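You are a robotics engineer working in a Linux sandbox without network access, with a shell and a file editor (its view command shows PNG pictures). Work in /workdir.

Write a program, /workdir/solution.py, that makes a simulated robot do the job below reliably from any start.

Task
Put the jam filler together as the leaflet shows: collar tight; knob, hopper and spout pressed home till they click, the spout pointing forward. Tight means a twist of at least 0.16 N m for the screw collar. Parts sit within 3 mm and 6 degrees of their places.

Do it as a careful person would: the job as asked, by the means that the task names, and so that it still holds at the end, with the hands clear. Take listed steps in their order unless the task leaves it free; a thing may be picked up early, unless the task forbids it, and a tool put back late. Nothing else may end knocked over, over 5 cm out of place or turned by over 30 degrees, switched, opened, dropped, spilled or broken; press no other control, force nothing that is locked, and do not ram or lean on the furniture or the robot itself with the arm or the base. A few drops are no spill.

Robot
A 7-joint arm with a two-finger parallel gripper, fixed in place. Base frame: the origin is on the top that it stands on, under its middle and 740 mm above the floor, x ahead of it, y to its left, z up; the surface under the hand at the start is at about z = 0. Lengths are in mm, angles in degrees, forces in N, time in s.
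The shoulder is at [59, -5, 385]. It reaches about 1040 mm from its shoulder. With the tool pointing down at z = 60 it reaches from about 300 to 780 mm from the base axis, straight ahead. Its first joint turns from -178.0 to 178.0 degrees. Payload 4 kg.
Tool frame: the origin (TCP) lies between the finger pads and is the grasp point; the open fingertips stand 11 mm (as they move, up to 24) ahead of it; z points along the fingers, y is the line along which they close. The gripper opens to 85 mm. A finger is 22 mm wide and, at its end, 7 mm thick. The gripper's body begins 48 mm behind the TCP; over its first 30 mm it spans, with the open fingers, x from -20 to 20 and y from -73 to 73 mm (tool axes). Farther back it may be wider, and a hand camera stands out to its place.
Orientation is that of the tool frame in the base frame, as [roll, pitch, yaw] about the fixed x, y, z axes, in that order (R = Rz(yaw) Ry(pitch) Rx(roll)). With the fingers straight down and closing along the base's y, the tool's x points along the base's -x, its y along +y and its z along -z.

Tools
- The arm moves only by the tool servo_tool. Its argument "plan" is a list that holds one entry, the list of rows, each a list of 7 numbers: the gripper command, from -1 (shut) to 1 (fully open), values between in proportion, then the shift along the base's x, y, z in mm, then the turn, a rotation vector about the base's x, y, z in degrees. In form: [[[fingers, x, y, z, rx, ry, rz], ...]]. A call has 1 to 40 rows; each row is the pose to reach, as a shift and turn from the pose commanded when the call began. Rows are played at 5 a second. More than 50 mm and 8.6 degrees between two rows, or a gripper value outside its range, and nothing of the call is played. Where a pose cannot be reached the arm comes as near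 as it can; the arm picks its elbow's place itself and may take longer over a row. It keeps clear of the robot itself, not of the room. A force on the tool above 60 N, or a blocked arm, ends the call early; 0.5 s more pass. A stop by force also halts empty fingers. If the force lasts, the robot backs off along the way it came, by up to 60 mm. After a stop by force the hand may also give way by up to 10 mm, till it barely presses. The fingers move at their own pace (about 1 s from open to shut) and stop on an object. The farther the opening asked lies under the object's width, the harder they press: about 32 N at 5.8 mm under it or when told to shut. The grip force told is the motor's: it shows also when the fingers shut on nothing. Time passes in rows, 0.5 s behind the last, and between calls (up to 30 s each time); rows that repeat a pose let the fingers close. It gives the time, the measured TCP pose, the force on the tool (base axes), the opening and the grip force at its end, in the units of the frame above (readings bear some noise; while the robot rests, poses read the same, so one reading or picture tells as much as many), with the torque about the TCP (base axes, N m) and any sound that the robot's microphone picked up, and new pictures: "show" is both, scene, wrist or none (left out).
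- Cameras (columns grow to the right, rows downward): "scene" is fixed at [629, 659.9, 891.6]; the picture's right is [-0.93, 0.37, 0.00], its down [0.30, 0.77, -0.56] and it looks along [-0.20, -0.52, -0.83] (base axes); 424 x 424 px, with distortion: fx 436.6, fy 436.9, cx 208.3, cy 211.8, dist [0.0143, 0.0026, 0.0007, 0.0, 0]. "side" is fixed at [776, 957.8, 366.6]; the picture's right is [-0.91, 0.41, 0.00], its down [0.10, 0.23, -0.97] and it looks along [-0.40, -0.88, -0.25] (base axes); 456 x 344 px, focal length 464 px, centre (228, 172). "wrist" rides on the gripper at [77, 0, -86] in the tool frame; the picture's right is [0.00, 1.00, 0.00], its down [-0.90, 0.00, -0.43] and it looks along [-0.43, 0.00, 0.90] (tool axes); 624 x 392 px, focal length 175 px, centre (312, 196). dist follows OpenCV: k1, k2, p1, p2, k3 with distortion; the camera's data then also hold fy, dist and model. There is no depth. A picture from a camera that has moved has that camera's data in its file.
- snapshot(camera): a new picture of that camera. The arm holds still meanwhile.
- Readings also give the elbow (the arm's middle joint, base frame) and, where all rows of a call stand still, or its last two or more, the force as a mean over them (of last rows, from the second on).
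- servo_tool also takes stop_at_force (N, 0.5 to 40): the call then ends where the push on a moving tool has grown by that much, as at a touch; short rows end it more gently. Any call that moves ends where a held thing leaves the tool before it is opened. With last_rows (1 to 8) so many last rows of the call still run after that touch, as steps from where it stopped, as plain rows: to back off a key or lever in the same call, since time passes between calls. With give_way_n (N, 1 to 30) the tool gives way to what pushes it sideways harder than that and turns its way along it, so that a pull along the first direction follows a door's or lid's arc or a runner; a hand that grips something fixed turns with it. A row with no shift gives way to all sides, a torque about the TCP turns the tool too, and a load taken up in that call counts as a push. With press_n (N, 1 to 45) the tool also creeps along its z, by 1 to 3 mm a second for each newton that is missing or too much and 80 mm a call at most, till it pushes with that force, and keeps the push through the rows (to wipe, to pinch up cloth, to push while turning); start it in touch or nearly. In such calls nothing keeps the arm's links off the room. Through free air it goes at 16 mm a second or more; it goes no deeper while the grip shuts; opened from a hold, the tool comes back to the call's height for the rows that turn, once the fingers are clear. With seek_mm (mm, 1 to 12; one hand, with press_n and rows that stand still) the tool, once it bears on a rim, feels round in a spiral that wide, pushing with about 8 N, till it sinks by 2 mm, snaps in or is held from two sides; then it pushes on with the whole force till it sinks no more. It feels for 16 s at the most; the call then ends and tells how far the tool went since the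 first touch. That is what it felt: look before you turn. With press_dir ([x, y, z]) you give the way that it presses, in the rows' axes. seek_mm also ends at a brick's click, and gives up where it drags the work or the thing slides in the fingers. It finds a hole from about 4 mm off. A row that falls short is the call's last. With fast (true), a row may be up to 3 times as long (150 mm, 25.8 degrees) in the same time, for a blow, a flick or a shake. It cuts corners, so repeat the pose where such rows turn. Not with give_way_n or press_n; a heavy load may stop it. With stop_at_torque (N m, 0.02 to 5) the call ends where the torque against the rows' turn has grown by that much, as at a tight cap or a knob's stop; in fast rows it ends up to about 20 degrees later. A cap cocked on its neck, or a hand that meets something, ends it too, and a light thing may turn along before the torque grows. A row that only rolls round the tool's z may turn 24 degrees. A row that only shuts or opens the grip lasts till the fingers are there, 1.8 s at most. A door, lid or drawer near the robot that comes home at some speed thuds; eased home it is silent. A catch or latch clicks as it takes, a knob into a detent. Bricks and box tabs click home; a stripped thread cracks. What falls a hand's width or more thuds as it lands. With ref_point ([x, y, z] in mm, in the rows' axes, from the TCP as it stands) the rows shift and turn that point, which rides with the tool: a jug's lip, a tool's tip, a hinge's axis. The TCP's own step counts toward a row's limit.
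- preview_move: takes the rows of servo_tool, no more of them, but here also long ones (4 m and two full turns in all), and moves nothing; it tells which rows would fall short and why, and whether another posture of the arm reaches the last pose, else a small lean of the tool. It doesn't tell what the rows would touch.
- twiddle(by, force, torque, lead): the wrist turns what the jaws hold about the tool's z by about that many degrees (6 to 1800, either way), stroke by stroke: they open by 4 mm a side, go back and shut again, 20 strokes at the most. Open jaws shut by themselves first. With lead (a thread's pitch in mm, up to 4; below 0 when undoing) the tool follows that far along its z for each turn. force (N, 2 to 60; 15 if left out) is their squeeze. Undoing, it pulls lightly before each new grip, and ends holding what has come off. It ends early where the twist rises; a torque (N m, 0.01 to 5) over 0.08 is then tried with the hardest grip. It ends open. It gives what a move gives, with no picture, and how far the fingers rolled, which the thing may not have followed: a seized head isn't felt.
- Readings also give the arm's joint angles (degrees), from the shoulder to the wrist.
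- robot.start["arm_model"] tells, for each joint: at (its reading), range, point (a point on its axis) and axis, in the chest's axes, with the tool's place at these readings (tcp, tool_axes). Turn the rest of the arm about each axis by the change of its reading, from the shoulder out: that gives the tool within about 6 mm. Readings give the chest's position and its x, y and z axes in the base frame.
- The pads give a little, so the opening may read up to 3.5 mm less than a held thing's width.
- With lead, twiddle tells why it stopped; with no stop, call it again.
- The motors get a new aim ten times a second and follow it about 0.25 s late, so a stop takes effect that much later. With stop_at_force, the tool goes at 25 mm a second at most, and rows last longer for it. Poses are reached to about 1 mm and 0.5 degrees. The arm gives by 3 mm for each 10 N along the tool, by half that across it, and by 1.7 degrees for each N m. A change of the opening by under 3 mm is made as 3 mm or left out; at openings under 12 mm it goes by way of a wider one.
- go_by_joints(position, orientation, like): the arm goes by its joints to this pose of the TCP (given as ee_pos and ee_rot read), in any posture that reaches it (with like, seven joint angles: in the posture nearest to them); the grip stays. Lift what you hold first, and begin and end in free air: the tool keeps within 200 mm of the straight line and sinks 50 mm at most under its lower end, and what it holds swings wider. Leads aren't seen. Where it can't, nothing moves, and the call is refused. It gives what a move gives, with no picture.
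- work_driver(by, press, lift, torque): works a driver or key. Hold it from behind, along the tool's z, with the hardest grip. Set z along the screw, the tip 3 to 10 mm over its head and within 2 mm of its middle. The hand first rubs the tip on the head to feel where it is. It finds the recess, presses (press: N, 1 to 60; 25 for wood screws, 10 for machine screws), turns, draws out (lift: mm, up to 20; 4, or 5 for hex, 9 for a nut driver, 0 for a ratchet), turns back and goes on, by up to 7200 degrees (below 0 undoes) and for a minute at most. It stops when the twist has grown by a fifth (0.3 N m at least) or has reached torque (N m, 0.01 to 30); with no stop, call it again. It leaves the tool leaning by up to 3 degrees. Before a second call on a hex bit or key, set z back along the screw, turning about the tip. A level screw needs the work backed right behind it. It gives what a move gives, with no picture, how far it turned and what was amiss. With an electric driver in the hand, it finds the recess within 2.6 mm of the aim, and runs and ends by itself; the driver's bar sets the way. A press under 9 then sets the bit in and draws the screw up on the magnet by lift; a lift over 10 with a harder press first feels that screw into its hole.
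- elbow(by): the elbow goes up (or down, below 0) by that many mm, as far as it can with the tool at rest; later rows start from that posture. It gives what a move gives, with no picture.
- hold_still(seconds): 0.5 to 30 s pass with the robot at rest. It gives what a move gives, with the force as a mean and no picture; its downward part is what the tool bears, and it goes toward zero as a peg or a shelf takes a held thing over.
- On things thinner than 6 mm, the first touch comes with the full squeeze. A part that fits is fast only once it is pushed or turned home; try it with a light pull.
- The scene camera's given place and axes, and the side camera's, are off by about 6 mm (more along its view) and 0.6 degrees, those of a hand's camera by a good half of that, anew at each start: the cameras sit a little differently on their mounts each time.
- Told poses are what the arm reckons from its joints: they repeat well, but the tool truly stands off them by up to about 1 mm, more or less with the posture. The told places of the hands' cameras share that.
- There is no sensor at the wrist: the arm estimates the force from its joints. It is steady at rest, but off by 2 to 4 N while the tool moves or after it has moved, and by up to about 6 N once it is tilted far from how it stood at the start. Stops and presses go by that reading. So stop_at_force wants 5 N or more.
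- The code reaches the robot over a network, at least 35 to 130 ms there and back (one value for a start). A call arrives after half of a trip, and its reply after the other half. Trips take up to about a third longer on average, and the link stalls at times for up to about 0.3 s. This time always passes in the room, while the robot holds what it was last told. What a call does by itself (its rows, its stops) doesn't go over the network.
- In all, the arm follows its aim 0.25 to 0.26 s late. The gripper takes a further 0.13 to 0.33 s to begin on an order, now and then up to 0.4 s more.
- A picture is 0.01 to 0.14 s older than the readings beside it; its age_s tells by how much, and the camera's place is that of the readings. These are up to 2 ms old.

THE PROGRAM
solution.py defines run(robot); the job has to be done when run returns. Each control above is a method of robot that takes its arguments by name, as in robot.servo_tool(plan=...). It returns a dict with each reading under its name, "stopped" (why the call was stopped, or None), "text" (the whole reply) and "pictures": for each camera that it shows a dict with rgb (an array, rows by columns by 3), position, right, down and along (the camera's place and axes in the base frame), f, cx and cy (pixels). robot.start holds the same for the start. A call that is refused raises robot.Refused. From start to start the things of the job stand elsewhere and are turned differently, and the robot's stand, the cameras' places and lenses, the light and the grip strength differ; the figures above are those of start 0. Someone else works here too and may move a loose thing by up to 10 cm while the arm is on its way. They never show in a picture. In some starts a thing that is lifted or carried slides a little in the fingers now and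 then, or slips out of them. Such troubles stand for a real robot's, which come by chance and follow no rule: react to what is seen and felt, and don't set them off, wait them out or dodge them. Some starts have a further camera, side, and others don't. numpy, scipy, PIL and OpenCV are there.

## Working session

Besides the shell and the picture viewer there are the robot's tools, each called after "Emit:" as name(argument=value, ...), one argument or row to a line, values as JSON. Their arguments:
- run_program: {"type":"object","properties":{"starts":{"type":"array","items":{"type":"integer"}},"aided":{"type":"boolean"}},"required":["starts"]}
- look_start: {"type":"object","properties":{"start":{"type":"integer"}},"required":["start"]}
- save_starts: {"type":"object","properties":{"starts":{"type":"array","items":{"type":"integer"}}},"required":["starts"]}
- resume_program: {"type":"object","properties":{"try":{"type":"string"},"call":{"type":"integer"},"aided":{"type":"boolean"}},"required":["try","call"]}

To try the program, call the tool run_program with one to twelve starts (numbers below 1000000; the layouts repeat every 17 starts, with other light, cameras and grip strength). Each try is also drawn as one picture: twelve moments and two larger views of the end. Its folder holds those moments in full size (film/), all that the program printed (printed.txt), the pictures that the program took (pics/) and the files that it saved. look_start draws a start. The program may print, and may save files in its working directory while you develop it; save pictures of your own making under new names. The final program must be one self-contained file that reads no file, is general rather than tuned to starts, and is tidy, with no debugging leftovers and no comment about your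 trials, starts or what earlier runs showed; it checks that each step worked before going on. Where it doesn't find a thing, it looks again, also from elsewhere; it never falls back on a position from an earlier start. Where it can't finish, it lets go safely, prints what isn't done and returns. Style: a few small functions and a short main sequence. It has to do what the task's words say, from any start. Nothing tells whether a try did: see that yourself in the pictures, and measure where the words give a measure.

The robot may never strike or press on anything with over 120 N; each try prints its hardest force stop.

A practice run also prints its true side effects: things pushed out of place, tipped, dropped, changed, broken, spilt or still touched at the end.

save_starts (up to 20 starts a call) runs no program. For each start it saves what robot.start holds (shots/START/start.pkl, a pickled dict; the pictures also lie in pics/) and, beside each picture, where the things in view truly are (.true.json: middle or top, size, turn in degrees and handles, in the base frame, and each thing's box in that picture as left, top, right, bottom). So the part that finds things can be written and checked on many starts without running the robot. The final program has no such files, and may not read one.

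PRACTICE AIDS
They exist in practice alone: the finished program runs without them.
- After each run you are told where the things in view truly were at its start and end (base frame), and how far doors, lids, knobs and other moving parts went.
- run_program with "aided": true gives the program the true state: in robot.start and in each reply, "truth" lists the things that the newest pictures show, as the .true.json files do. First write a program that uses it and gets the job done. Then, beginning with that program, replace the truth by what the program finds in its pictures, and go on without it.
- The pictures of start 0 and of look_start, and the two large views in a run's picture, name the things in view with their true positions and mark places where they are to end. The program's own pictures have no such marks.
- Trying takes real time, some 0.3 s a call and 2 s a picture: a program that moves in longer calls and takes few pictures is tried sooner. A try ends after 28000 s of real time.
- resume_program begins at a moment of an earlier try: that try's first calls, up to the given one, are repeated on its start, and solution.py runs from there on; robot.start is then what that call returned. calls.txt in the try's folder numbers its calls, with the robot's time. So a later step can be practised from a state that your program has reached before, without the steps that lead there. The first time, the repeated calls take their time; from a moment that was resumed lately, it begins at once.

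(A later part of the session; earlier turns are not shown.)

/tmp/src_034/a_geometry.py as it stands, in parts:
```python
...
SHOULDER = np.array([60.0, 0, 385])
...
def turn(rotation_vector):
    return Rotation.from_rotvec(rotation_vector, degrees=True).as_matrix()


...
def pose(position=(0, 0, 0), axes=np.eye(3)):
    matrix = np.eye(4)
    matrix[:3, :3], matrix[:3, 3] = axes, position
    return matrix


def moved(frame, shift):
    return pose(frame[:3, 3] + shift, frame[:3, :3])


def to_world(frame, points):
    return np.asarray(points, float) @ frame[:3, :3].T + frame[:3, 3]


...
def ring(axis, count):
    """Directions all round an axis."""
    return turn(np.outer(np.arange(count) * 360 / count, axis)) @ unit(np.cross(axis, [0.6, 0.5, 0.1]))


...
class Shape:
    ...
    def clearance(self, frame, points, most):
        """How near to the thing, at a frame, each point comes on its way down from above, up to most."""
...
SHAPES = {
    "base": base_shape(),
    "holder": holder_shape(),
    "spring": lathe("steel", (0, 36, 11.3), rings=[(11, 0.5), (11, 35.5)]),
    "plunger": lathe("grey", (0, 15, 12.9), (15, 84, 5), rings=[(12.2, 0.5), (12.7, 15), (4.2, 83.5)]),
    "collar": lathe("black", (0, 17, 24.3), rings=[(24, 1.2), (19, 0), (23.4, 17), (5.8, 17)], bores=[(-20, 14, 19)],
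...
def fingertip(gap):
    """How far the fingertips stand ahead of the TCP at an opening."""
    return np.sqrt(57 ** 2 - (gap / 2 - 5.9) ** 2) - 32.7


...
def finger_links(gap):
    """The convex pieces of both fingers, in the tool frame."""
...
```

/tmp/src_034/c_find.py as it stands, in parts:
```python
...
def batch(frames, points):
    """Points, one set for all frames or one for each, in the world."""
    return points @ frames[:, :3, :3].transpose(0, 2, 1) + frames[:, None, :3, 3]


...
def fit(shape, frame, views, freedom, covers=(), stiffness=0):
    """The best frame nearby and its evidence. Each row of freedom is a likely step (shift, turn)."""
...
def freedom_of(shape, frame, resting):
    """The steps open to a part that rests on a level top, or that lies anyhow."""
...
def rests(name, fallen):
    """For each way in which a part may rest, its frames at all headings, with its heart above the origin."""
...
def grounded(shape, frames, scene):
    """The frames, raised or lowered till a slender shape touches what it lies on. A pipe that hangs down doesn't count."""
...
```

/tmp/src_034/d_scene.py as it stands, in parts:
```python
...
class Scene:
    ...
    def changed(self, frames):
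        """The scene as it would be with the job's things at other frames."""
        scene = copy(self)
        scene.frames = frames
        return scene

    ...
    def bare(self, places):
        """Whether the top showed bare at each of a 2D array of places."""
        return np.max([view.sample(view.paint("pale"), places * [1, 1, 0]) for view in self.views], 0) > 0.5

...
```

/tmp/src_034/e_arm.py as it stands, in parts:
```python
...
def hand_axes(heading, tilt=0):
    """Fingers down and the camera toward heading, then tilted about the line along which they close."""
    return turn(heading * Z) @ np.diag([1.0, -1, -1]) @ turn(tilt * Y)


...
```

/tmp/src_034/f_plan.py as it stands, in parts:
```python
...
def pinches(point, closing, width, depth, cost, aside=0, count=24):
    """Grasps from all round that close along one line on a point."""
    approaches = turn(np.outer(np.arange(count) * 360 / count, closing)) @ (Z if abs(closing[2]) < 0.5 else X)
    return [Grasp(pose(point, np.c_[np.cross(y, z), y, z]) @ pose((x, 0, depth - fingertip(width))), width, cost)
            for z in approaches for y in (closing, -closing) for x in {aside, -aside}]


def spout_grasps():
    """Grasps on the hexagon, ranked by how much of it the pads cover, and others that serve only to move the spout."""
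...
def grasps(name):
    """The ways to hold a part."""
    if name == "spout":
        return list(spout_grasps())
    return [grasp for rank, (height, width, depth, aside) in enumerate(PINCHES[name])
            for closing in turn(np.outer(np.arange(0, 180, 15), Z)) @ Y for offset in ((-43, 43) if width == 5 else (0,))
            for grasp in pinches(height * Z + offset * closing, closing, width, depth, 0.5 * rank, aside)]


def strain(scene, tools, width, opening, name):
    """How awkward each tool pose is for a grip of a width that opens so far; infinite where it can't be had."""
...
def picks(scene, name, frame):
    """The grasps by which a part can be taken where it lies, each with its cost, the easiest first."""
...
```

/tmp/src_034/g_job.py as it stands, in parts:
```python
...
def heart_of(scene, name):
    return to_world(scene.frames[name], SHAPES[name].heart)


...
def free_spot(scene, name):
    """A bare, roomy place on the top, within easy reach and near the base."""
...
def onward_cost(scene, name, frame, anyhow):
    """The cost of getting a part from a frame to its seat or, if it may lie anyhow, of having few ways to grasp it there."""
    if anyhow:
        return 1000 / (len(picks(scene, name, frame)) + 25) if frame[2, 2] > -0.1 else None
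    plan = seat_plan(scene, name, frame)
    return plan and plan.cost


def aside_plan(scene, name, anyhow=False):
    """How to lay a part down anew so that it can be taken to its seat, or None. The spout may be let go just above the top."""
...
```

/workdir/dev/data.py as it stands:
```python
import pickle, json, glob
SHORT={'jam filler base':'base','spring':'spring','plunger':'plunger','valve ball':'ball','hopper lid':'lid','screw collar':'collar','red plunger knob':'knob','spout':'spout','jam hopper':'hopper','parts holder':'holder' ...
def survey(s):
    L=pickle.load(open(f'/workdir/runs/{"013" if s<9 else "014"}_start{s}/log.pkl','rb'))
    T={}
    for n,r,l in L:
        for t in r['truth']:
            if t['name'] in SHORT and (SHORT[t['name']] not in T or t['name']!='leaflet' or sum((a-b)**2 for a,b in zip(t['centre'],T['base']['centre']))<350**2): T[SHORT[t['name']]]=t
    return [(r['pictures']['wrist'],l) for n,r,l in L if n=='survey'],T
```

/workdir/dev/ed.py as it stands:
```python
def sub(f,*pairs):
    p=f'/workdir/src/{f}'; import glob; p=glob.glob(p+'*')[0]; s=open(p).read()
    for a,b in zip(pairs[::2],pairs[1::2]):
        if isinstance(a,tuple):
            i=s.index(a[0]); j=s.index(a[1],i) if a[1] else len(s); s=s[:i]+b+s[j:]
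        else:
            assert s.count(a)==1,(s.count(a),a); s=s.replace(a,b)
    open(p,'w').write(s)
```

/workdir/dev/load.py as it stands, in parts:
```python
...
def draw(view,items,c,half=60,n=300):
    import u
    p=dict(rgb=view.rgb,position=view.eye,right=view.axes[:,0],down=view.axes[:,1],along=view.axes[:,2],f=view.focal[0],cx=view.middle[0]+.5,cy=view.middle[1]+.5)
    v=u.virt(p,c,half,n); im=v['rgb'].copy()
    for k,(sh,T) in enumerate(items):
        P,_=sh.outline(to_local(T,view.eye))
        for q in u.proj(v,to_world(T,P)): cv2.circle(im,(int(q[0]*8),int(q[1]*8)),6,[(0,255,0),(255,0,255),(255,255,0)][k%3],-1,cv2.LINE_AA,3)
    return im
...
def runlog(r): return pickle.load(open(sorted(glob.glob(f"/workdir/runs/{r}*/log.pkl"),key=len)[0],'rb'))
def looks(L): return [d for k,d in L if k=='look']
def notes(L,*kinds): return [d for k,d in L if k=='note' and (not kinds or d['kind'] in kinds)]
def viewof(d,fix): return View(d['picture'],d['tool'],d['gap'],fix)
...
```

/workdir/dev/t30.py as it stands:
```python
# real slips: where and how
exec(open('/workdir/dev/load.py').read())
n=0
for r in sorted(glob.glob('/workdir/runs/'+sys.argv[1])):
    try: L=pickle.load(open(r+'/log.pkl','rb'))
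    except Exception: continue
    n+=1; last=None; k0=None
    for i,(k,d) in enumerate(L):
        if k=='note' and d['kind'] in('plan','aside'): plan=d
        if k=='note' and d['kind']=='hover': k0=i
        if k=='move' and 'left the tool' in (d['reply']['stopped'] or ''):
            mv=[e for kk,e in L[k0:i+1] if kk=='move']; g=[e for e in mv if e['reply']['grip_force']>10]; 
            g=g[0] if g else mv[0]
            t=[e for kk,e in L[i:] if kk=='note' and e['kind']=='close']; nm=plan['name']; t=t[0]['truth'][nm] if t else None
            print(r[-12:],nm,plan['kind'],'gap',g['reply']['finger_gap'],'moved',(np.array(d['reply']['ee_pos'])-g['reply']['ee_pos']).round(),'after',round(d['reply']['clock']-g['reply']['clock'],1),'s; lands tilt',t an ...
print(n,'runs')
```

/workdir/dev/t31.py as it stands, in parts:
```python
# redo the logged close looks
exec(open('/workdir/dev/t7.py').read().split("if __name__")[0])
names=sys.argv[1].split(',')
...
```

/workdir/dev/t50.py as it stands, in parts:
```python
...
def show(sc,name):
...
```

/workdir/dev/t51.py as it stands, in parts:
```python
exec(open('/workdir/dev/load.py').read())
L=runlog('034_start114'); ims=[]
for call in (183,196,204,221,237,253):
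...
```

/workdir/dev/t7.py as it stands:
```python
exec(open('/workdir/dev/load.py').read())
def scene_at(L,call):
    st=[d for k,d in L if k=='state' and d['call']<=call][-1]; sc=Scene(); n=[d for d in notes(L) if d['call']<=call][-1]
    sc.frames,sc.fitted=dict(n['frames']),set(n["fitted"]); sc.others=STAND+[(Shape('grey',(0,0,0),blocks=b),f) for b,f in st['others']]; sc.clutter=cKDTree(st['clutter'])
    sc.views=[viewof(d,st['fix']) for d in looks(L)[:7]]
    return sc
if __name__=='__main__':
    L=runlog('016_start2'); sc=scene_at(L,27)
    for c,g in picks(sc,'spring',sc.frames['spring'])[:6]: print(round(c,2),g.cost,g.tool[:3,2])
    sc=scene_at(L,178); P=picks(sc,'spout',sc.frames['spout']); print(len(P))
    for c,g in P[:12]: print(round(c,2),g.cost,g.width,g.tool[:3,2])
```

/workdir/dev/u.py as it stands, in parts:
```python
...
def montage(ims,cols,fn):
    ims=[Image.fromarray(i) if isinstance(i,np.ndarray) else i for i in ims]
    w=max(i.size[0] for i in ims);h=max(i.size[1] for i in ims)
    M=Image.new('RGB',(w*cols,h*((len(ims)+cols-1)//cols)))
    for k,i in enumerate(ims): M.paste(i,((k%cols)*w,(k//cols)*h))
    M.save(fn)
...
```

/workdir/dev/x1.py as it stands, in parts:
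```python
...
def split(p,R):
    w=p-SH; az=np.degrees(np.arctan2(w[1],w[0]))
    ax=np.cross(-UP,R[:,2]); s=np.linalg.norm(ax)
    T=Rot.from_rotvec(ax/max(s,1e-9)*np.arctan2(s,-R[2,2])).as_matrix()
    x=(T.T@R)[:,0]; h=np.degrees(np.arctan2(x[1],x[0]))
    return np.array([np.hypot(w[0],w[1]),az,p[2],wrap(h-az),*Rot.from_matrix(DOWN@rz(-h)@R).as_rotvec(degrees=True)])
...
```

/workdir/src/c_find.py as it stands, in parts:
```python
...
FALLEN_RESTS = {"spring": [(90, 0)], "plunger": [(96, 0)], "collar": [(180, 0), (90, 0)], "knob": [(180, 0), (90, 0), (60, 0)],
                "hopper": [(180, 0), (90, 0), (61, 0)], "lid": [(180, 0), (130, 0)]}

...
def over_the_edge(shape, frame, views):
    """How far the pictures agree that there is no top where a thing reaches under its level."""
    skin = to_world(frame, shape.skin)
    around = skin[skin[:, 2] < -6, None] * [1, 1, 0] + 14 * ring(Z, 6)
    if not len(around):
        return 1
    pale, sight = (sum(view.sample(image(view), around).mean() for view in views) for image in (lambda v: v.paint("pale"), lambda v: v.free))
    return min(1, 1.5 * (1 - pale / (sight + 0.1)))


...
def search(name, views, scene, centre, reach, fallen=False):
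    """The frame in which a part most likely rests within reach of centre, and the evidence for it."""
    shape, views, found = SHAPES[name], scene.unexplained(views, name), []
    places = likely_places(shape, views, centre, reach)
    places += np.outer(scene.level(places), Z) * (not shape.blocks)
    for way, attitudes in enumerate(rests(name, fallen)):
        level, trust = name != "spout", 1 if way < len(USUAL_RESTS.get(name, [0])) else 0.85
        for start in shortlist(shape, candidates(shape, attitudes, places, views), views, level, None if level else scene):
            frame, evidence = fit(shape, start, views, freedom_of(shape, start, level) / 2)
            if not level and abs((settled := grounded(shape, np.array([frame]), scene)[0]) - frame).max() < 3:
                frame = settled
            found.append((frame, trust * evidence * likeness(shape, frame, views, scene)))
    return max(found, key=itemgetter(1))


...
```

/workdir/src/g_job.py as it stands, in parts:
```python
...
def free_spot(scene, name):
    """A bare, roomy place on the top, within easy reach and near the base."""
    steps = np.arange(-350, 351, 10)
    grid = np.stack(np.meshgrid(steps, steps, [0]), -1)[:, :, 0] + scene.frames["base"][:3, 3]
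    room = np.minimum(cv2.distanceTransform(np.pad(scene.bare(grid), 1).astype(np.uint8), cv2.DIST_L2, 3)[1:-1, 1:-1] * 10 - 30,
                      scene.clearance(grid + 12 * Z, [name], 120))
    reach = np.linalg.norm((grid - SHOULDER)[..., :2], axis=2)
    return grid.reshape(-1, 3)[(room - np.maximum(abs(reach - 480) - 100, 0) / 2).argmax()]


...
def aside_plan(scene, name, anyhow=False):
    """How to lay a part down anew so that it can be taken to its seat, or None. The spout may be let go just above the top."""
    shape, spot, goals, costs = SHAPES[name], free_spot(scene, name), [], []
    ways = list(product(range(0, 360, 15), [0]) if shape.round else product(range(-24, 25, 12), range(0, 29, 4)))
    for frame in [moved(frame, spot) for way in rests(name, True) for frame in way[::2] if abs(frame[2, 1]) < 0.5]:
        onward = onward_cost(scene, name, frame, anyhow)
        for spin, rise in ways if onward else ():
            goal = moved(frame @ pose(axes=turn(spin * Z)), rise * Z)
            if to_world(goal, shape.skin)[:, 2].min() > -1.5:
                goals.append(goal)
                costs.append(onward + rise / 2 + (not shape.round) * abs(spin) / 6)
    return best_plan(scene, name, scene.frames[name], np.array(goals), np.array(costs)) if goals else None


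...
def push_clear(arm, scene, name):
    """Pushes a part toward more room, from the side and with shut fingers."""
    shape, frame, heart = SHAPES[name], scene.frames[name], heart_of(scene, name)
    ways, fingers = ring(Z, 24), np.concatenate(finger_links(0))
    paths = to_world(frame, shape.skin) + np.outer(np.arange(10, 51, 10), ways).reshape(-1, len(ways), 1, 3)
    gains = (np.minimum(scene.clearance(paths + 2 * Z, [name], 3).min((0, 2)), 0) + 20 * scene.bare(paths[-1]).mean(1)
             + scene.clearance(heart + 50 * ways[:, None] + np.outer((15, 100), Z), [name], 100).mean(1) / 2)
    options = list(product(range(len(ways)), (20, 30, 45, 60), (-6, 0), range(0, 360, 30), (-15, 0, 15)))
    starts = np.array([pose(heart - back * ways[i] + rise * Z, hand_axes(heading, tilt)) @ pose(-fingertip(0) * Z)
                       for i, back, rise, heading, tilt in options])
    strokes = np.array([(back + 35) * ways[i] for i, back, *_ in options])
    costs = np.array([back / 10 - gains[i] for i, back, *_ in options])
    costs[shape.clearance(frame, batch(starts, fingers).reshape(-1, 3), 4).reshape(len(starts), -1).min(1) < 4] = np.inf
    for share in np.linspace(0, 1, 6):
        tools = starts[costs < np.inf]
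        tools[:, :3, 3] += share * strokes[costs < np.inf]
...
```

View /workdir/v/m51.png

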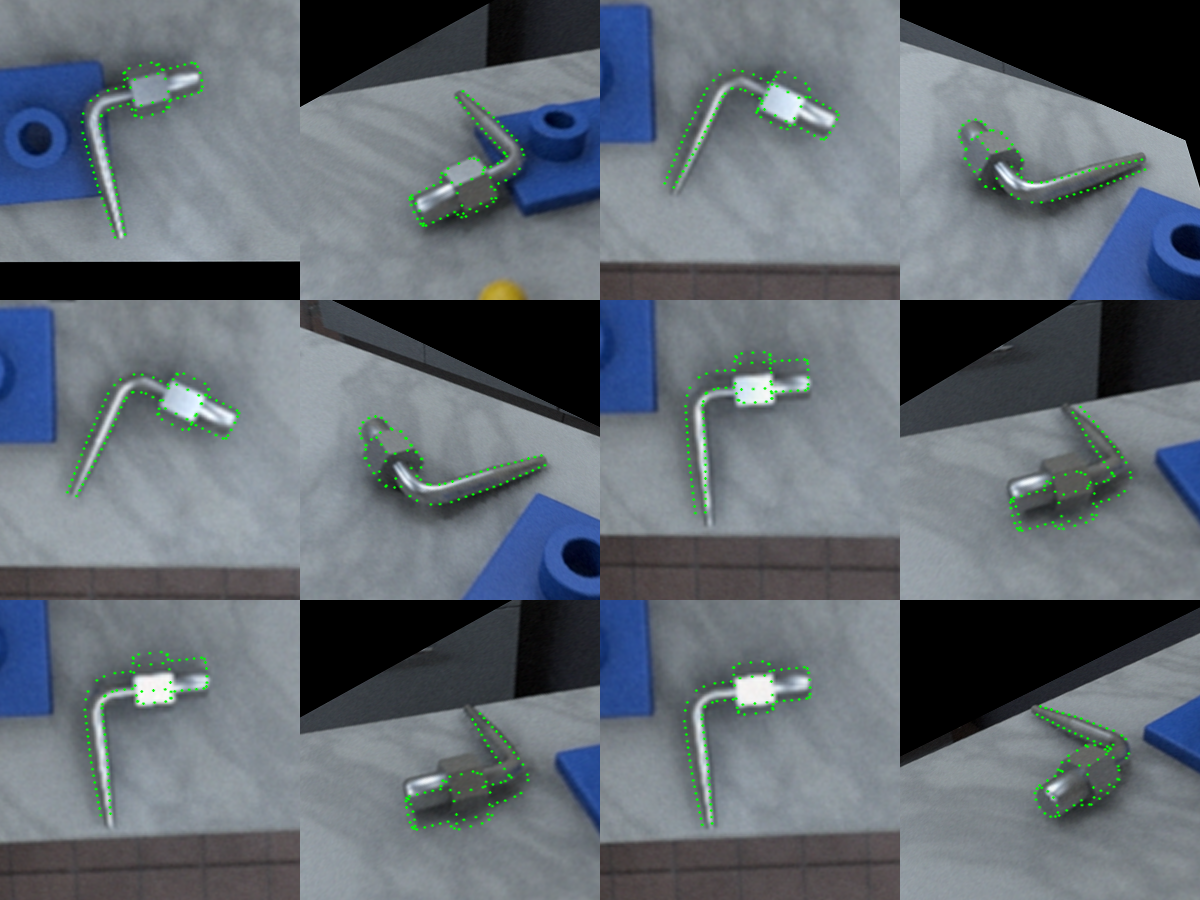

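```bash
cd /workdir; cat dev/t31.py; cat > dev/t52.py <<'E'
exec(open('/workdir/dev/t7.py').read().split("if __name__")[0])
def options_of(scene,name,tilts,pull):
    shape, frame, heart = SHAPES[name], scene.frames[name], heart_of(scene, name)
    ways, fingers = ring(Z, 24), np.concatenate(finger_links(0))
    paths = to_world(frame, shape.skin) + np.outer(np.arange(10, 51, 10), ways).reshape(-1, len(ways), 1, 3)
    gains = (np.minimum(scene.clearance(paths + 2 * Z, [name], 3).min((0, 2)), 0) + 20 * scene.bare(paths[-1]).mean(1)
             + scene.clearance(heart + 50 * ways[:, None] + np.outer((15, 100), Z), [name], 100).mean(1) / 2
             - pull*np.maximum(np.linalg.norm((heart + 50 * ways - SHOULDER)[:, :2], axis=1) - 700, 0))
    options = list(product(range(len(ways)), (20, 30, 45, 60), (-6, 0), range(0, 360, 30), tilts))
    starts = np.array([pose(heart - back * ways[i] + rise * Z, hand_axes(heading, tilt)) @ pose(-fingertip(0) * Z)
                       for i, back, rise, heading, tilt in options])
    strokes = np.array([(back + 35) * ways[i] for i, back, *_ in options])
    costs = np.array([back / 10 - gains[i] for i, back, *_ in options])
    costs[shape.clearance(frame, batch(starts, fingers).reshape(-1, 3), 4).reshape(len(starts), -1).min(1) < 4] = np.inf
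    for share in np.linspace(0, 1, 6):
        tools = starts[costs < np.inf]
        tools[:, :3, 3] += share * strokes[costs < np.inf]
        costs[costs < np.inf] += strain(scene, tools, 0, 0, name) / 6
    C=costs.reshape(24,-1)
    for i in range(24):
        if C[i].min()<np.inf:
            F=moved(frame,45*ways[i]); F=grounded(shape,np.array([F]),scene)[0]
            print('   ',ways[i].round(2),'gain',gains[i].round(1),'cost',C[i].min().round(1),options[i*C.shape[1]+C[i].argmin()],'picks after',len(picks(scene.changed({**scene.frames,name:F}),name,F)))
for r,call in (("034_start114",183),("034_start114",196)):
    L=runlog(r); sc=scene_at(L,call); sc.frames['spout']=[n for n in notes(L,'close') if n['call']==call][-1]['frame']; print(r,call,sc.frames['spout'][:3,3].round())
    t=time.time(); options_of(sc,'spout',(-30,-15,0,15,30),0.2); print(time.time()-t)
E
python dev/t52.py
```

```text
# redo the logged close looks
exec(open('/workdir/dev/t7.py').read().split("if __name__")[0])
names=sys.argv[1].split(',')
for r in sys.argv[2:]:
    L=runlog(r); fix=[d for k,d in L if k=='state'][0]['fix']
    for n in notes(L,'close'):
        name=n['name']
        if name not in names or name not in n['frames']: continue
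        sc=logscene(L,n); V=[viewof(d,fix) for d in looks(L) if d['call']<=n['call']][-3 if name=='spout' else -2:]; t=n['truth'].get(name)
        place=heart_of(sc,name); F,e=search(name,V,sc,place,60 if name=='spout' else 20,True)
        if e<ENOUGH[name]+.06: F,e=max((F,e),search(name,V,sc,place,180,True),key=itemgetter(1))
        G,g=max((fit_anyhow(sc,name,s,V) for s in (F,sc.frames[name])),key=itemgetter(1))
        d=lambda F:f"{np.linalg.norm(mid(name,F)-t['centre']):.1f} t{angle_between(F[:3,2],Z):.0f}"
        print(r[-11:],n['call'],name,f"true t{t['tilt']} was {n['value']:.2f} | {e:.2f} {d(F)} | {g:.2f} {d(G)} x{g/(e+1e-6):.2f}",flush=True)
034_start114 183 [106. 783.   8.]
    [-0.64  0.77  0.  ] gain 33.2 cost -25.7 (0, 30, 0, 90, 30) picks after 9
    [-0.82  0.58  0.  ] gain 37.4 cost -27.4 (1, 30, 0, 90, 30) picks after 9
    [-0.94  0.35  0.  ] gain 41.2 cost -26.8 (2, 45, 0, 60, 30) picks after 9
    [ 0.17 -0.99  0.  ] gain 33.1 cost -24.6 (10, 45, 0, 90, 30) picks after 3
    [ 0.42 -0.91  0.  ] gain 28.8 cost -20.4 (11, 45, 0, 90, 30) picks after 44
    [ 0.64 -0.77  0.  ] gain 22.4 cost -12.9 (12, 45, 0, 60, 30) picks after 2
    [ 0.82 -0.58  0.  ] gain 14.4 cost -3.7 (13, 45, 0, 90, 30) picks after 0
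    [ 0.94 -0.35  0.  ] gain 5.4 cost 7.9 (14, 45, 0, 90, 15) picks after 30
    [0.35 0.94 0.  ] gain 14.0 cost -5.4 (20, 30, 0, 60, 30) picks after 7
    [0.09 1.   0.  ] gain 21.8 cost -14.6 (21, 30, 0, 90, 30) picks after 9
    [-0.17  0.99  0.  ] gain 25.4 cost -18.5 (22, 30, 0, 90, 30) picks after 9
    [-0.42  0.91  0.  ] gain 29.1 cost -22.2 (23, 30, 0, 90, 30) picks after 9
3.351466655731201
034_start114 196 [ 67. 830.  11.]
    [-0.64  0.77  0.  ] gain 38.1 cost -29.9 (0, 45, 0, 90, 30) picks after 0
    [-0.82  0.58  0.  ] gain 40.7 cost -32.5 (1, 45, 0, 90, 30) picks after 0
    [-0.94  0.35  0.  ] gain 43.0 cost -28.2 (2, 60, 0, 60, 30) picks after 0
    [-0.58 -0.82  0.  ] gain 48.1 cost -39.9 (7, 45, 0, 90, 30) picks after 28
    [-0.35 -0.94  0.  ] gain 46.2 cost -38.0 (8, 45, 0, 90, 30) picks after 40
    [-0.09 -1.    0.  ] gain 44.0 cost -35.9 (9, 45, 0, 90, 30) picks after 42
    [ 0.17 -0.99  0.  ] gain 37.7 cost -29.5 (10, 45, 0, 90, 30) picks after 38
    [ 0.42 -0.91  0.  ] gain 33.1 cost -24.8 (11, 45, 0, 90, 30) picks after 25
    [ 0.64 -0.77  0.  ] gain 26.5 cost -17.8 (12, 45, 0, 120, 30) picks after 18
    [ 0.82 -0.58  0.  ] gain 16.5 cost -6.5 (13, 60, 0, 90, 30) picks after 9
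    [ 0.94 -0.35  0.  ] gain 13.9 cost -4.0 (14, 60, 0, 90, 30) picks after 4
    [ 1.   -0.09  0.  ] gain 13.6 cost -5.3 (15, 45, 0, 90, 30) picks after 0
    [0.99 0.17 0.  ] gain 14.5 cost -6.1 (16, 45, 0, 90, 30) picks after 0
    [0.91 0.42 0.  ] gain 18.2 cost -11.5 (17, 30, 0, 90, 30) picks after 0
    [0.77 0.64 0.  ] gain 22.4 cost -15.8 (18, 30, 0, 90, 30) picks after 0
    [0.58 0.82 0.  ] gain 23.7 cost -17.1 (19, 30, 0, 90, 30) picks after 0
    [0.35 0.94 0.  ] gain 25.7 cost -19.1 (20, 30, 0, 90, 30) picks after 0
    [0.09 1.   0.  ] gain 28.2 cost -21.6 (21, 30, 0, 90, 30) picks after 0
    [-0.17  0.99  0.  ] gain 31.2 cost -24.6 (22, 30, 0, 90, 30) picks after 0
    [-0.42  0.91  0.  ] gain 34.5 cost -27.9 (23, 30, 0, 90, 30) picks after 0
3.4370017051696777
```

```bash
cd /workdir; python - <<'E'
exec(open('/workdir/dev/ed.py').read())
sub('g_','''             + scene.clearance(heart + 50 * ways[:, None] + np.outer((15, 100), Z), [name], 100).mean(1) / 2)
    options = list(product(range(len(ways)), (20, 30, 45, 60), (-6, 0), range(0, 360, 30), (-15, 0, 15)))''',
'''             + scene.clearance(heart + 50 * ways[:, None] + np.outer((15, 100), Z), [name], 100).mean(1) / 2
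             - np.maximum(np.linalg.norm((heart + 50 * ways - SHOULDER)[:, :2], axis=1) - 700, 0) / 5)
    options = list(product(range(len(ways)), (20, 30, 45, 60), (-6, 0), range(0, 360, 30), range(-30, 31, 15)))''',
'"""Pushes a part toward more room, from the side and with shut fingers."""','"""Pushes a part toward more room and easier reach, from the side and with shut fingers."""')
sub('c_','''            if not level and abs((settled := grounded(shape, np.array([frame]), scene)[0]) - frame).max() < 3:
                frame = settled
''','''            sunk = 0 if level else (grounded(shape, np.array([frame]), scene)[0] - frame)[2, 3]
            if sunk > 3:
                frame, evidence = fit(shape, start, views, freedom_of(shape, start, True) / 2)
            elif sunk > -3:
                frame = moved(frame, sunk * Z)
''','skin[skin[:, 2] < -6, None]','skin[skin[:, 2] < -4, None]')
E
(python dev/t31.py spout 034_start114 034_start102 034_start111 034_start98 034_start116 > /tmp/a.txt &  python dev/t31.py spout 034_start81 034_start84 034_start122 032_start80 032_start73 032_start88 > /tmp/b.txt; wait); cat /tmp/a.txt /tmp/b.txt
```

```text
34_start114 29 spout true t81 was 0.21 | 0.21 1.6 t82 | 0.21 1.6 t82 x1.00
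34_start114 183 spout true t81 was 0.20 | 0.20 1.5 t82 | 0.20 1.4 t82 x1.00
34_start114 196 spout true t90 was 0.15 | 0.15 1.5 t88 | 0.14 1.0 t90 x0.94
34_start114 204 spout true t90 was 0.14 | 0.14 1.1 t91 | 0.15 0.9 t89 x1.07
34_start114 221 spout true t90 was 0.09 | 0.09 1.8 t87 | 0.09 1.5 t90 x1.00
34_start114 229 spout true t90 was 0.10 | 0.08 1.8 t89 | 0.08 1.3 t89 x1.03
34_start114 237 spout true t90 was 0.10 | 0.08 2.4 t89 | 0.08 1.6 t90 x1.03
34_start114 245 spout true t90 was 0.10 | 0.08 1.4 t90 | 0.08 1.2 t90 x1.03
34_start114 253 spout true t90 was 0.09 | 0.09 1.5 t90 | 0.10 1.4 t90 x1.01
34_start114 274 spout true t90 was 0.21 | 0.21 0.7 t89 | 0.21 0.7 t89 x1.00
34_start102 29 spout true t81 was 0.18 | 0.18 2.6 t81 | 0.18 2.6 t81 x1.00
34_start102 49 spout true t104 was 0.03 | 0.12 1.8 t103 | 0.12 1.8 t103 x1.01
34_start102 55 spout true t104 was 0.20 | 0.18 1.8 t104 | 0.18 1.9 t104 x1.03
34_start102 74 spout true t105 was 0.15 | 0.15 2.1 t104 | 0.15 2.1 t104 x1.02
34_start102 242 spout true t90 was 0.17 | 0.17 1.8 t88 | 0.18 1.8 t89 x1.04
34_start111 29 spout true t96 was 0.20 | 0.20 2.9 t97 | 0.19 2.7 t97 x0.96
34_start111 48 spout true t105 was 0.16 | 0.16 2.1 t104 | 0.16 2.0 t104 x0.97
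34_start111 220 spout true t90 was 0.20 | 0.20 3.7 t92 | 0.22 3.5 t91 x1.07
034_start98 29 spout true t90 was 0.08 | 0.08 1.2 t91 | 0.08 2.6 t91 x1.00
034_start98 189 spout true t90 was 0.06 | 0.06 1.0 t90 | 0.06 2.6 t90 x1.00
034_start98 214 spout true t90 was 0.07 | 0.07 1.2 t90 | 0.07 2.1 t90 x1.01
034_start98 235 spout true t105 was 0.11 | 0.09 9.0 t109 | 0.06 4.4 t107 x0.64
034_start98 256 spout true t90 was 0.07 | 0.12 2.2 t89 | 0.07 2.8 t90 x0.60
034_start98 262 spout true t90 was 0.03 | 0.10 4.4 t90 | 0.06 2.7 t90 x0.59
034_start98 268 spout true t90 was 0.17 | 0.14 1.5 t93 | 0.10 1.8 t91 x0.72
034_start98 288 spout true t113 was 0.04 | 0.10 2.8 t114 | 0.04 0.9 t111 x0.42
034_start98 309 spout true t90 was 0.12 | 0.12 0.7 t92 | 0.07 1.2 t92 x0.57
34_start116 29 spout true t105 was 0.22 | 0.22 1.7 t106 | 0.23 1.1 t106 x1.03
34_start116 209 spout true t90 was 0.28 | 0.28 2.0 t89 | 0.28 2.0 t89 x0.99
034_start81 29 spout true t90 was 0.10 | 0.10 3.1 t90 | 0.10 3.4 t91 x0.99
034_start81 184 spout true t90 was 0.09 | 0.09 2.5 t91 | 0.09 2.8 t91 x0.95
034_start81 209 spout true t90 was 0.09 | 0.09 2.6 t91 | 0.09 2.8 t91 x1.00
034_start81 230 spout true t100 was 0.14 | 0.14 2.5 t101 | 0.08 3.4 t103 x0.61
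034_start84 29 spout true t90 was 0.15 | 0.15 2.0 t86 | 0.14 2.0 t86 x0.99
034_start84 253 spout true t90 was 0.11 | 0.11 2.2 t93 | 0.11 1.9 t89 x1.06
034_start84 274 spout true t90 was 0.21 | 0.21 0.9 t88 | 0.21 0.8 t88 x1.00
34_start122 29 spout true t109 was 0.10 | 0.10 2.0 t107 | 0.11 2.2 t107 x1.04
34_start122 195 spout true t90 was 0.18 | 0.17 2.2 t91 | 0.03 2.3 t91 x0.17
032_start80 29 spout true t81 was 0.26 | 0.26 0.8 t82 | 0.26 0.8 t82 x1.00
032_start80 191 spout true t81 was 0.24 | 0.24 0.9 t82 | 0.25 0.8 t82 x1.01
032_start80 204 spout true t90 was 0.13 | 0.13 1.5 t90 | 0.14 1.6 t90 x1.05
032_start80 225 spout true t90 was 0.19 | 0.17 3.5 t92 | 0.19 3.2 t92 x1.10
032_start73 29 spout true t90 was 0.14 | 0.14 1.0 t91 | 0.08 1.1 t90 x0.60
032_start73 200 spout true t90 was 0.18 | 0.18 2.7 t90 | 0.17 2.8 t90 x0.98
032_start88 29 spout true t109 was 0.12 | 0.12 2.7 t107 | 0.12 2.7 t107 x1.00
032_start88 207 spout true t90 was 0.22 | 0.22 0.7 t89 | 0.22 0.7 t89 x1.00
```

```bash
cd /workdir; sed -n '/install spout/,/install ball/p' runs/034_start98/trace.txt | cut -c1-150; cat > dev/t51.py <<'E'
exec(open('/workdir/dev/load.py').read())
L=runlog(sys.argv[1]); ims=[]; name=sys.argv[2]; k=3 if name=='spout' else 2
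for call in map(int,sys.argv[3:]):
    n=[n for n in notes(L,'close','wider') if n['call']==call][-1]; t=n['truth'][name]; print(call,n['frame'][:3,3].round(),n['frame'][2,:3].round(2),t['centre'],t['yaw'],t['tilt'])
    for d in [d for d in looks(L) if d['call']<=call][-k:]:
        ims.append(draw(viewof(d,n['fix']),[(SHAPES[name],n['frame'])],np.array(t['centre']),70,260))
montage(ims,6,'/workdir/v/m51.png')
E
python dev/t51.py 034_start98 spout 235 256 262 288
```

```text
--- 183 install spout
189 894s close spout 0.06 err [-0.7  0.4 -0.6] tilt 90/90 yaw 0.4 
189 905s wider spout 0.06 err [-0.7  0.4 -0.6] tilt 90/90 yaw 0.4 
193 962s close hopper 0.43 err [-0.5  1.1  0. ] tilt 0/0 
193 986s aside hopper 6.02  width 5 rank 0.0 z -0.4
196 1001s hover hopper 0.42 err [-1.1  1.1  0. ] tilt 0/0 d [-0.6  0.   0. ] 
214 1047s close spout 0.07 err [-1.1 -0.  -0.5] tilt 90/90 yaw 0.5 
214 1056s wider spout 0.07 err [-1.1 -0.  -0.5] tilt 90/90 yaw 0.5 
214 1101s aside spout 41.83  width 14 rank 2.5 z 11.6
217 1126s hover spout 0.20 err [-0.7 -0.8 -0.5] tilt 90/90 yaw -2.8 d [ 0.4 -0.8  0. ] 
235 1196s close spout 0.11 err [ 0.   2.2 -3.2] tilt 104/105 yaw -13.7 
235 1237s aside spout 29.16  width 23 rank 1.8000000000000003 z -0.4
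238 1259s hover spout 0.18 err [ 1.3  2.5 -3.2] tilt 104/105 yaw -12.5 d [1.3 0.3 0. ] 
256 1297s close spout 0.07 err [ 0.6 -0.1 -3.5] tilt 92/90 yaw 10.0 
256 1303s wider spout 0.07 err [-89.9 143.2 -30.5] tilt 100/90 yaw 170.4 
262 1331s close spout 0.03 err [-166.8  154.    23.7] tilt 91/90 yaw 132.1 
262 1338s wider spout 0.10 err [1.  0.4 4.3] tilt 90/90 yaw 170.2 
268 1367s close spout 0.17 err [ 0.2  1.2 -2.8] tilt 89/90 yaw -2.9 
268 1389s plan spout 26.80  tilt 53 width 23 rank 7.3999999999999995
271 1408s hover spout 0.22 err [ 0.8  1.4 -2.8] tilt 89/90 yaw -2.4 d [0.5 0.1 0. ] 
280      * [] stopped in row 5: the held thing left the tool; the commanded pose is now the measured one [425.7, 332.5, 143.7] 0.0
spout: the spout left the fingers
288 1437s close spout 0.04 err [  5.7  -8.2 -18.5] tilt 107/113 yaw -4.9 
288 1446s wider spout 0.10 err [ 0.4  0.4 -2.7] tilt 114/113 yaw -9.2 
288 1466s aside spout 31.83  width 23 rank 1.8000000000000003 z -0.4
291 1490s hover spout 0.22 err [ 0.7 -3.6 -2.7] tilt 114/113 yaw -16.0 d [ 0.3 -4.   0. ] 
309 1531s close spout 0.12 err [ 0.4 -0.4  0.2] tilt 92/90 yaw 35.4 
309 1533s plan spout 23.11  tilt 53 width 23 rank 5.2
312 1550s hover spout 0.23 err [ 0.4 -0.2  0.2] tilt 92/90 yaw 34.6 d [-0.1  0.3  0. ] 
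322 1576s held spout 0.27 err [ 0.8 -0.3  0.2] tilt 0/1 yaw 0.2 d [0.  0.  0.2] 22.7
322 1576s refit base 0.19 err [-0.8  0.8 -0.9] tilt 0/0 yaw -0.4 sight 0.43
322 1577s wider base 0.19 err [-0.8  0.8 -0.9] tilt 0/0 yaw -0.4 
324 1581s held spout 0.25 err [ 0.2  0.1 -0.6] tilt 0/2 yaw -0.2 d [-0.1 -0.2 -0.2] 22.7
324 1582s refit base 0.32 err [-0.8  1.  -0.8] tilt 0/0 yaw -0.4 sight 0.40
329 1590s lower spout 10.08  True [-0.5 -0.6] [-1.3, -2.3, -0.3]
334 1598s lower spout -4.22  False [ 0.2 -0.6] [1.8, -2.4, 2.5]
340 1614s refit base 0.34 err [-0.6  0.9 -0.8] tilt 0/0 yaw -0.4 sight 0.71
340 1614s seated spout 0.30 err [-0.1  1.8 -1.7] tilt 2/4 yaw -0.4 d [ 0.4 -0.1 -0.4] paint 0.62
340 1614s turn spout 180.98  38 of 38
343 1623s refit base 0.35 err [-0.7  0.9 -0.9] tilt 0/0 yaw -0.4 sight 0.52
358 1670s refit base 0.37 err [-0.7  0.7 -0.9] tilt 0/0 yaw -0.4 sight 0.71
358 1671s seated spout 0.32 err [-0.5  1.2 -1. ] tilt 3/4 yaw -0.9 d [-0.7  0.4  0.4] paint 0.55
361 1677s refit base 0.39 err [-0.6  0.9 -0.9] tilt 0/0 yaw -0.4 sight 0.49
367      * ['heard: snap'] None [315.4, 410.0, 122.8] 0.0
367 1688s push spout 24.00  True [-1.4, -6.6, 23.6] [ -0.2   4.  -10.7]
372 1703s refit base 0.37 err [-0.5  0.9 -1. ] tilt 0/0 yaw -0.4 sight 0.71
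372 1704s seated spout 0.32 err [-0.6 -0.7 -1.3] tilt 2/0 yaw 1.9 d [ 0.1 -1.6  0.2] paint 0.61
--- 372 install ball
235 [428. 302.  16.] [-0.97  0.07 -0.24] [447.0, 333.0, 10.0] -79.0 105
256 [373. 497.   6.] [-0.37  0.91 -0.17] [452.0, 330.0, 7.0] -168.0 90
262 [432. 296.  11.] [-1.   -0.04 -0.01] [452.0, 330.0, 7.0] -168.0 90
288 [422. 289.  24.] [-0.86 -0.3  -0.41] [456.0, 308.0, 23.0] -61.0 113
```

View /workdir/v/m51.png

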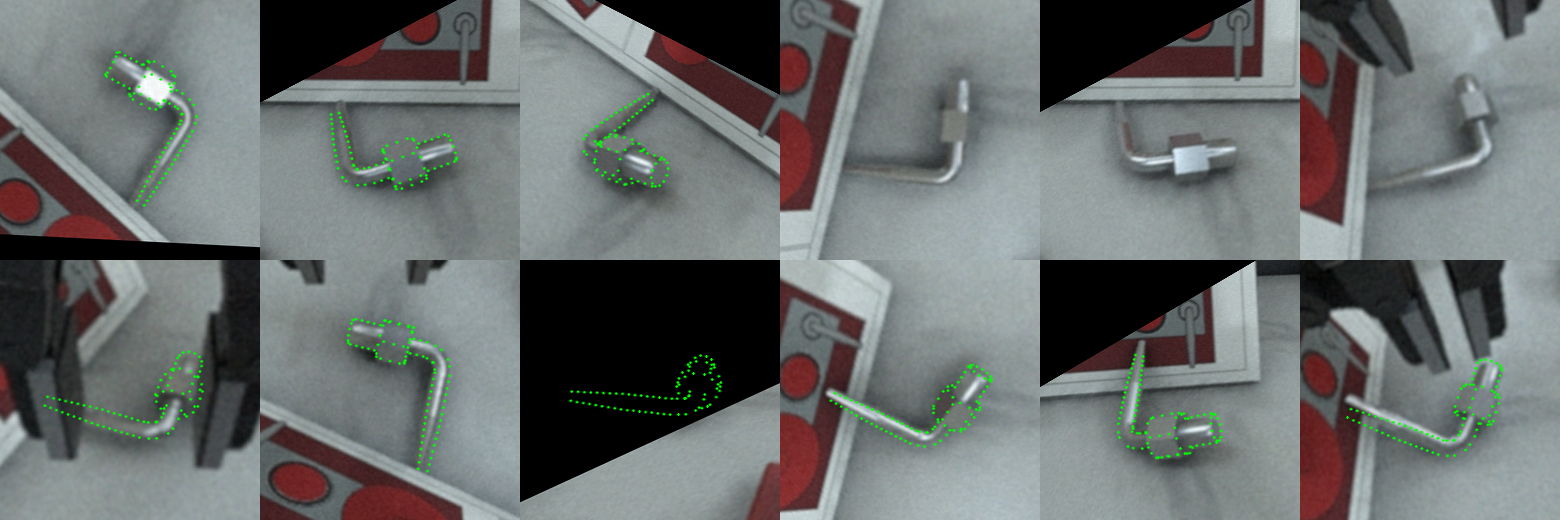

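```bash
cd /workdir; python - <<'E'
exec(open('/workdir/dev/ed.py').read())
sub('g_','''    """A bare, roomy place on the top, within easy reach and near the base."""''','''    """A bare, roomy place on the top, within easy reach and near the base. Where a small part lay counts as bare."""''',
'''    room = np.minimum(cv2.distanceTransform(np.pad(scene.bare(grid), 1).astype(np.uint8), cv2.DIST_L2, 3)[1:-1, 1:-1] * 10 - 30,
                      scene.clearance(grid + 12 * Z, [name], 120))''',
'''    bare = np.pad(cv2.morphologyEx(scene.bare(grid).astype(np.uint8), cv2.MORPH_CLOSE, np.ones((7, 7))), 1)
    room = np.minimum(cv2.distanceTransform(bare, cv2.DIST_L2, 3)[1:-1, 1:-1] * 10 - 30, scene.clearance(grid + 12 * Z, [name], 120))''',
'''        onward = onward_cost(scene, name, frame, anyhow)
''','''        onward = onward_cost(scene, name, frame, anyhow)
        cramped = 20 - scene.clearance(to_world(frame, shape.skin), [name], 20).min()
''','costs.append(onward + rise / 2','costs.append(onward + cramped + rise / 2')
E
cat > dev/t53.py <<'E'
exec(open('/workdir/dev/t7.py').read().split("if __name__")[0])
ims=[]
for r in sys.argv[1:]:
    L=runlog(r)
    for n in notes(L,'aside')[:2]:
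        st=[d for k,d in L if k=='state']; sc=scene_at(L,max(n['call'],st[0]['call'])); sc.frames=dict(n['frames']); sc.fitted=set(n['fitted']); name=n['name']
        spot=free_spot(sc,name); old=to_world(n['frame'],SHAPES[name].heart); p=aside_plan(sc,name)
        print(r,n['call'],name,'old',old[:2].round(),round(n['value'],1),'room',sc.clearance(to_world(n['frame'],SHAPES[name].skin),[name],60).min().round(),'| new',spot[:2].round(),p and round(p.cost,1),'room',p and sc.clearance(to_world(p.goal,SHAPES[name].skin),[name],60).min().round(),flush=True)
E
(python dev/t53.py 034_start98 034_start81 034_start102 034_start111 034_start116 032_start88 032_start73 > /tmp/a.txt & python dev/t53.py 034_start114 034_start84 034_start122 031_start55 031_start60 031_start65 031_start71 031_start58 > /tmp/b.txt; wait); cat /tmp/a.txt /tmp/b.txt
```

```text
034_start98 193 hopper old [ 84. 544.] 6.0 room 60.0 | new [ 94. 554.] 6.0 room 60.0
034_start98 214 spout old [424. 324.] 41.8 room -1.0 | new [374. 284.] 40.6 room 35.0
034_start81 188 hopper old [ 86. 542.] 6.0 room 60.0 | new [ 96. 552.] 6.0 room 60.0
034_start81 209 spout old [426. 322.] 43.2 room -2.0 | new [376. 282.] 40.7 room 37.0
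034_start102 29 spout old [292. 302.] 21.8 room 60.0 | new [312. 312.] 21.8 room 60.0
034_start102 55 spout old [292. 302.] 28.3 room 60.0 | new [312. 312.] 28.3 room 60.0
034_start111 29 spout old [ 406. -369.] 27.2 room 51.0 | new [ 396. -359.] 27.2 room 51.0
034_start111 48 spout old [ 406. -369.] 27.6 room 51.0 | new [ 396. -359.] 27.6 room 51.0
034_start116 29 spout old [419. 125.] 28.8 room 35.0 | new [409. 135.] 30.5 room 22.0
032_start88 29 spout old [ 132. -391.] 33.9 room 38.0 | new [ 122. -391.] 33.2 room 47.0
032_start73 29 spout old [300. 306.] 27.3 room 35.0 | new [310. 346.] 26.5 room 34.0
034_start114 204 spout old [149. 452.] 30.5 room 60.0 | new [169. 442.] 30.3 room 46.0
034_start114 253 spout old [149. 452.] 26.3 room 60.0 | new [169. 442.] 26.2 room 46.0
034_start84 55 spring old [104. 382.] 18.2 room 60.0 | new [124. 372.] 19.9 room 60.0
034_start84 74 spring old [104. 382.] 18.4 room 60.0 | new [124. 372.] 19.4 room 60.0
034_start122 29 spout old [ 130. -390.] 32.4 room 38.0 | new [ 120. -390.] 33.0 room 43.0
031_start55 29 spout old [346. 262.] 21.1 room 60.0 | new [356. 262.] 21.1 room 60.0
031_start60 29 spout old [ 404. -367.] 28.8 room 49.0 | new [ 374. -347.] 28.2 room 36.0
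031_start60 283 hopper old [ 405. -367.] 12.4 room 44.0 | new [ 405. -217.] 12.5 room 60.0
031_start65 29 spout old [419. 124.] 28.0 room 15.0 | new [409. 134.] 30.9 room 22.0
031_start71 29 spout old [ 130. -393.] 33.3 room 35.0 | new [ 120. -393.] 32.4 room 47.0
031_start71 214 spout old [ 131. -393.] 21.8 room 55.0 | new [ 121. -393.] 20.7 room 45.0
031_start58 252 hopper old [ 134. -479.] 12.9 room 60.0 | new [ 314. -449.] 12.9 room 60.0
```

```bash
cd /workdir; python dev/t30.py '0[23]*' 2>&1 | grep -v -E "^0?2[0-4]|/02[0-4]" | cut -c1-120 | tail -50
```

```text
s/025_start0 spout plan gap 22.7 moved [ 0.  0. 32.] after 3.1 s; lands tilt 90 away 33.0
/025_start16 spout plan gap 23.2 moved [-0.  0. 33.] after 2.8 s; lands tilt None away None
s/025_start2 spout plan gap 22.7 moved [  0.  -0. 134.] after 4.6 s; lands tilt 90 away 42.0
s/027_start0 spout aside gap 14.0 moved [-0.  0. 32.] after 2.8 s; lands tilt 90 away 38.0
/027_start18 plunger plan gap 10.1 moved [-10.  16.  86.] after 4.6 s; lands tilt 96 away 88.0
/028_start29 spout aside gap 22.8 moved [ 0. -1. 31.] after 2.9 s; lands tilt 90 away 28.0
/029_start28 lid plan gap 23.6 moved [ 24. -11. 200.] after 5.4 s; lands tilt 0 away 24.0
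/030_start27 spout plan gap 22.8 moved [111. -83. 182.] after 7.4 s; lands tilt 90 away 63.0
/030_start27 hopper aside gap 4.0 moved [-371.  -36.   42.] after 12.5 s; lands tilt 61 away 77.0
/030_start46 spout aside gap 14.1 moved [-1. -0. 13.] after 1.5 s; lands tilt 81 away 42.0
/032_start84 hopper aside gap 3.9 moved [-292. -297.  172.] after 14.2 s; lands tilt 156 away 195.0
/032_start94 hopper plan gap 5.3 moved [ 0.  0. 33.] after 3.0 s; lands tilt 0 away 49.0
034_start102 spout aside gap 13.9 moved [-138.    4.   72.] after 5.8 s; lands tilt 104 away 108.0
034_start102 spout aside gap 22.8 moved [ 0.  0. 32.] after 2.8 s; lands tilt 105 away 31.0
034_start111 spout aside gap 13.9 moved [-0.  0. 32.] after 2.8 s; lands tilt 105 away 40.0
034_start115 plunger plan gap 10.1 moved [-122.   18.  161.] after 5.7 s; lands tilt 92 away 124.0
034_start115 plunger aside gap 25.9 moved [ -1.   0. 132.] after 4.5 s; lands tilt 107 away 10.0
034_start132 plunger plan gap 10.0 moved [-71.  14. 160.] after 5.3 s; lands tilt 96 away 104.0
034_start132 plunger aside gap 25.6 moved [-347.   80.   93.] after 8.4 s; lands tilt 96 away 55.0
/034_start84 spring plan gap 22.3 moved [-71.  80. 160.] after 5.7 s; lands tilt 90 away 64.0
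/034_start98 spout plan gap 23.2 moved [ -0.  -0. 115.] after 4.4 s; lands tilt 113 away 39.0
92 runs
```

```bash
cd /workdir; cp -r src /tmp/src_034b; python - <<'E'
exec(open('/workdir/dev/ed.py').read())
sub('f_','''    """The ways to hold a part."""
    if name == "spout":
        return list(spout_grasps())
    return [grasp for rank,''','''    """The ways to hold a part. An upturned lid can be taken by its rim."""
    if name == "spout":
        return list(spout_grasps())
    by_rim = [grasp for spoke in ring(Z, 24) for grasp in pinches(36 * spoke + 5.5 * Z, Z, 11, 6, 3) if grasp.tool[:3, 2] @ spoke < -0.8]
    return by_rim * (name == "lid") + [
            grasp for rank,''')
sub('c_','"lid": [(180, 0), (130, 0)]','"lid": [(180, 0), (130, 0), (40, 0)]')
E
sed -n '/^@cache/,/^def strain/p' src/f_plan.py; cat > dev/t54.py <<'E'
exec(open('/workdir/dev/t50.py').read().split("if __name__=='__main__':\n  for r,call")[0])
L=runlog('034_start122'); st=[d for k,d in L if k=='state'][-1]; sc=scene_at(L,st['call']); p=sc.frames['lid'][:3,3]*[1,1,0]
sh=SHAPES['lid']; 
for t in range(100,181,5): print(t,round(-(sh.skin@turn(t*Y)[2]).min()+ (turn(t*Y)@[0,0,11])[2],1),end='; ')
print()
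for way in rests('lid',True)[1:3]:
    for f in way[::8]:
        sc.frames['lid']=moved(f,p); print('lid'); show(sc,'lid')
E
python dev/t54.py
```

```text
@cache
def grasps(name):
    """The ways to hold a part. An upturned lid can be taken by its rim."""
    if name == "spout":
        return list(spout_grasps())
    by_rim = [grasp for spoke in ring(Z, 24) for grasp in pinches(36 * spoke + 5.5 * Z, Z, 11, 6, 3) if grasp.tool[:3, 2] @ spoke < -0.8]
    return by_rim * (name == "lid") + [
            grasp for rank, (height, width, depth, aside) in enumerate(PINCHES[name])
            for closing in turn(np.outer(np.arange(0, 180, 15), Z)) @ Y for offset in ((-43, 43) if width == 5 else (0,))
            for grasp in pinches(height * Z + offset * closing, closing, width, depth, 0.5 * rank, aside)]


def strain(scene, tools, width, opening, name):
100 45.1; 105 44.2; 110 43.0; 115 41.5; 120 39.6; 125 37.5; 130 35.1; 135 32.4; 140 29.4; 145 26.3; 150 25.8; 155 25.8; 160 25.7; 165 25.3; 170 24.7; 175 23.9; 180 23.0; 
lid
  at [ 390. -194.   34.] z [ 0.  0. -1.] picks 0 direct None detour None in way None any None PUSH
lid
  at [ 377. -194.   42.] z [ 0.77  0.   -0.64] picks 43 direct None detour 38.7 w 11 rank 3 tilts 40.0 56.0 low 0.4 z 25.0 7s
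  at [ 117. -381.   25.] z [ 0.2  -0.61  0.77] picks 40 direct 6.7 
lid
  at [ 392. -207.   42.] z [-0.08  0.76 -0.64] picks 15 direct None detour None in way None any None PUSH
lid
  at [ 403. -192.   42.] z [-0.75 -0.16 -0.64] picks 2 direct None detour 33.8 w 11 rank 3 tilts 40.0 52.0 low 0.4 z 25.0 7s
  at [ 129. -384.   25.] z [-0.52 -0.38  0.77] picks 67 direct 6.4 
lid
  at [ 386. -182.   42.] z [ 0.24 -0.73 -0.64] picks 16 direct None detour 27.4 w 11 rank 3 tilts 48.0 52.0 low 0.4 z 25.0 8s
  at [ 131. -393.   25.] z [-0.63  0.13  0.77] picks 63 direct 6.0 
```

```bash
cd /workdir; sed -i 's/"lid": \[(180, 0), (130, 0), (40, 0)\]/"lid": [(180, 0), (146, 0), (40, 0)]/' src/c_find.py; sed -i 's/for f in way\[::8\]/for f in way[::4]/' dev/t54.py; python dev/t54.py | tail -n +2; grep -h "lid" runs/029*/trace.txt | grep -E "close|wider" | awk '{print $(NF)}' | sort | uniq -c
```

```text
lid
  at [ 390. -194.   34.] z [ 0.  0. -1.] picks 0 direct None detour None in way None any None PUSH
lid
  at [ 381. -194.   35.] z [ 0.56  0.   -0.83] picks 10 direct None detour 40.1 w 11 rank 3 tilts 56.0 56.0 low 0.4 z 25.0 6s
  at [ 117. -381.   25.] z [ 0.2  -0.61  0.77] picks 40 direct 6.7 
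lid
  at [ 384. -201.   35.] z [ 0.37  0.42 -0.83] picks 10 direct None detour 40.0 w 11 rank 3 tilts 56.0 56.0 low 0.4 z 25.0 6s
  at [ 117. -381.   25.] z [ 0.2  -0.61  0.77] picks 40 direct 6.7 
lid
  at [ 391. -204.   35.] z [-0.06  0.56 -0.83] picks 5 direct None detour None in way None any None PUSH
lid
  at [ 398. -200.   35.] z [-0.45  0.33 -0.83] picks 0 direct None detour None in way None any None PUSH
lid
  at [ 399. -192.   35.] z [-0.55 -0.12 -0.83] picks 0 direct None detour None in way None any None PUSH
lid
  at [ 395. -186.   35.] z [-0.28 -0.48 -0.83] picks 0 direct None detour None in way None any None PUSH
lid
  at [ 387. -185.   35.] z [ 0.17 -0.53 -0.83] picks 0 direct None detour None in way None any None PUSH
lid
  at [ 381. -190.   35.] z [ 0.51 -0.23 -0.83] picks 9 direct None detour 41.8 w 11 rank 3 tilts 56.0 56.0 low 0.4 z 25.0 5s
  at [ 117. -381.   25.] z [ 0.2  -0.61  0.77] picks 40 direct 6.7 
      6 0/0
      4 130/0
      2 anyhow
```

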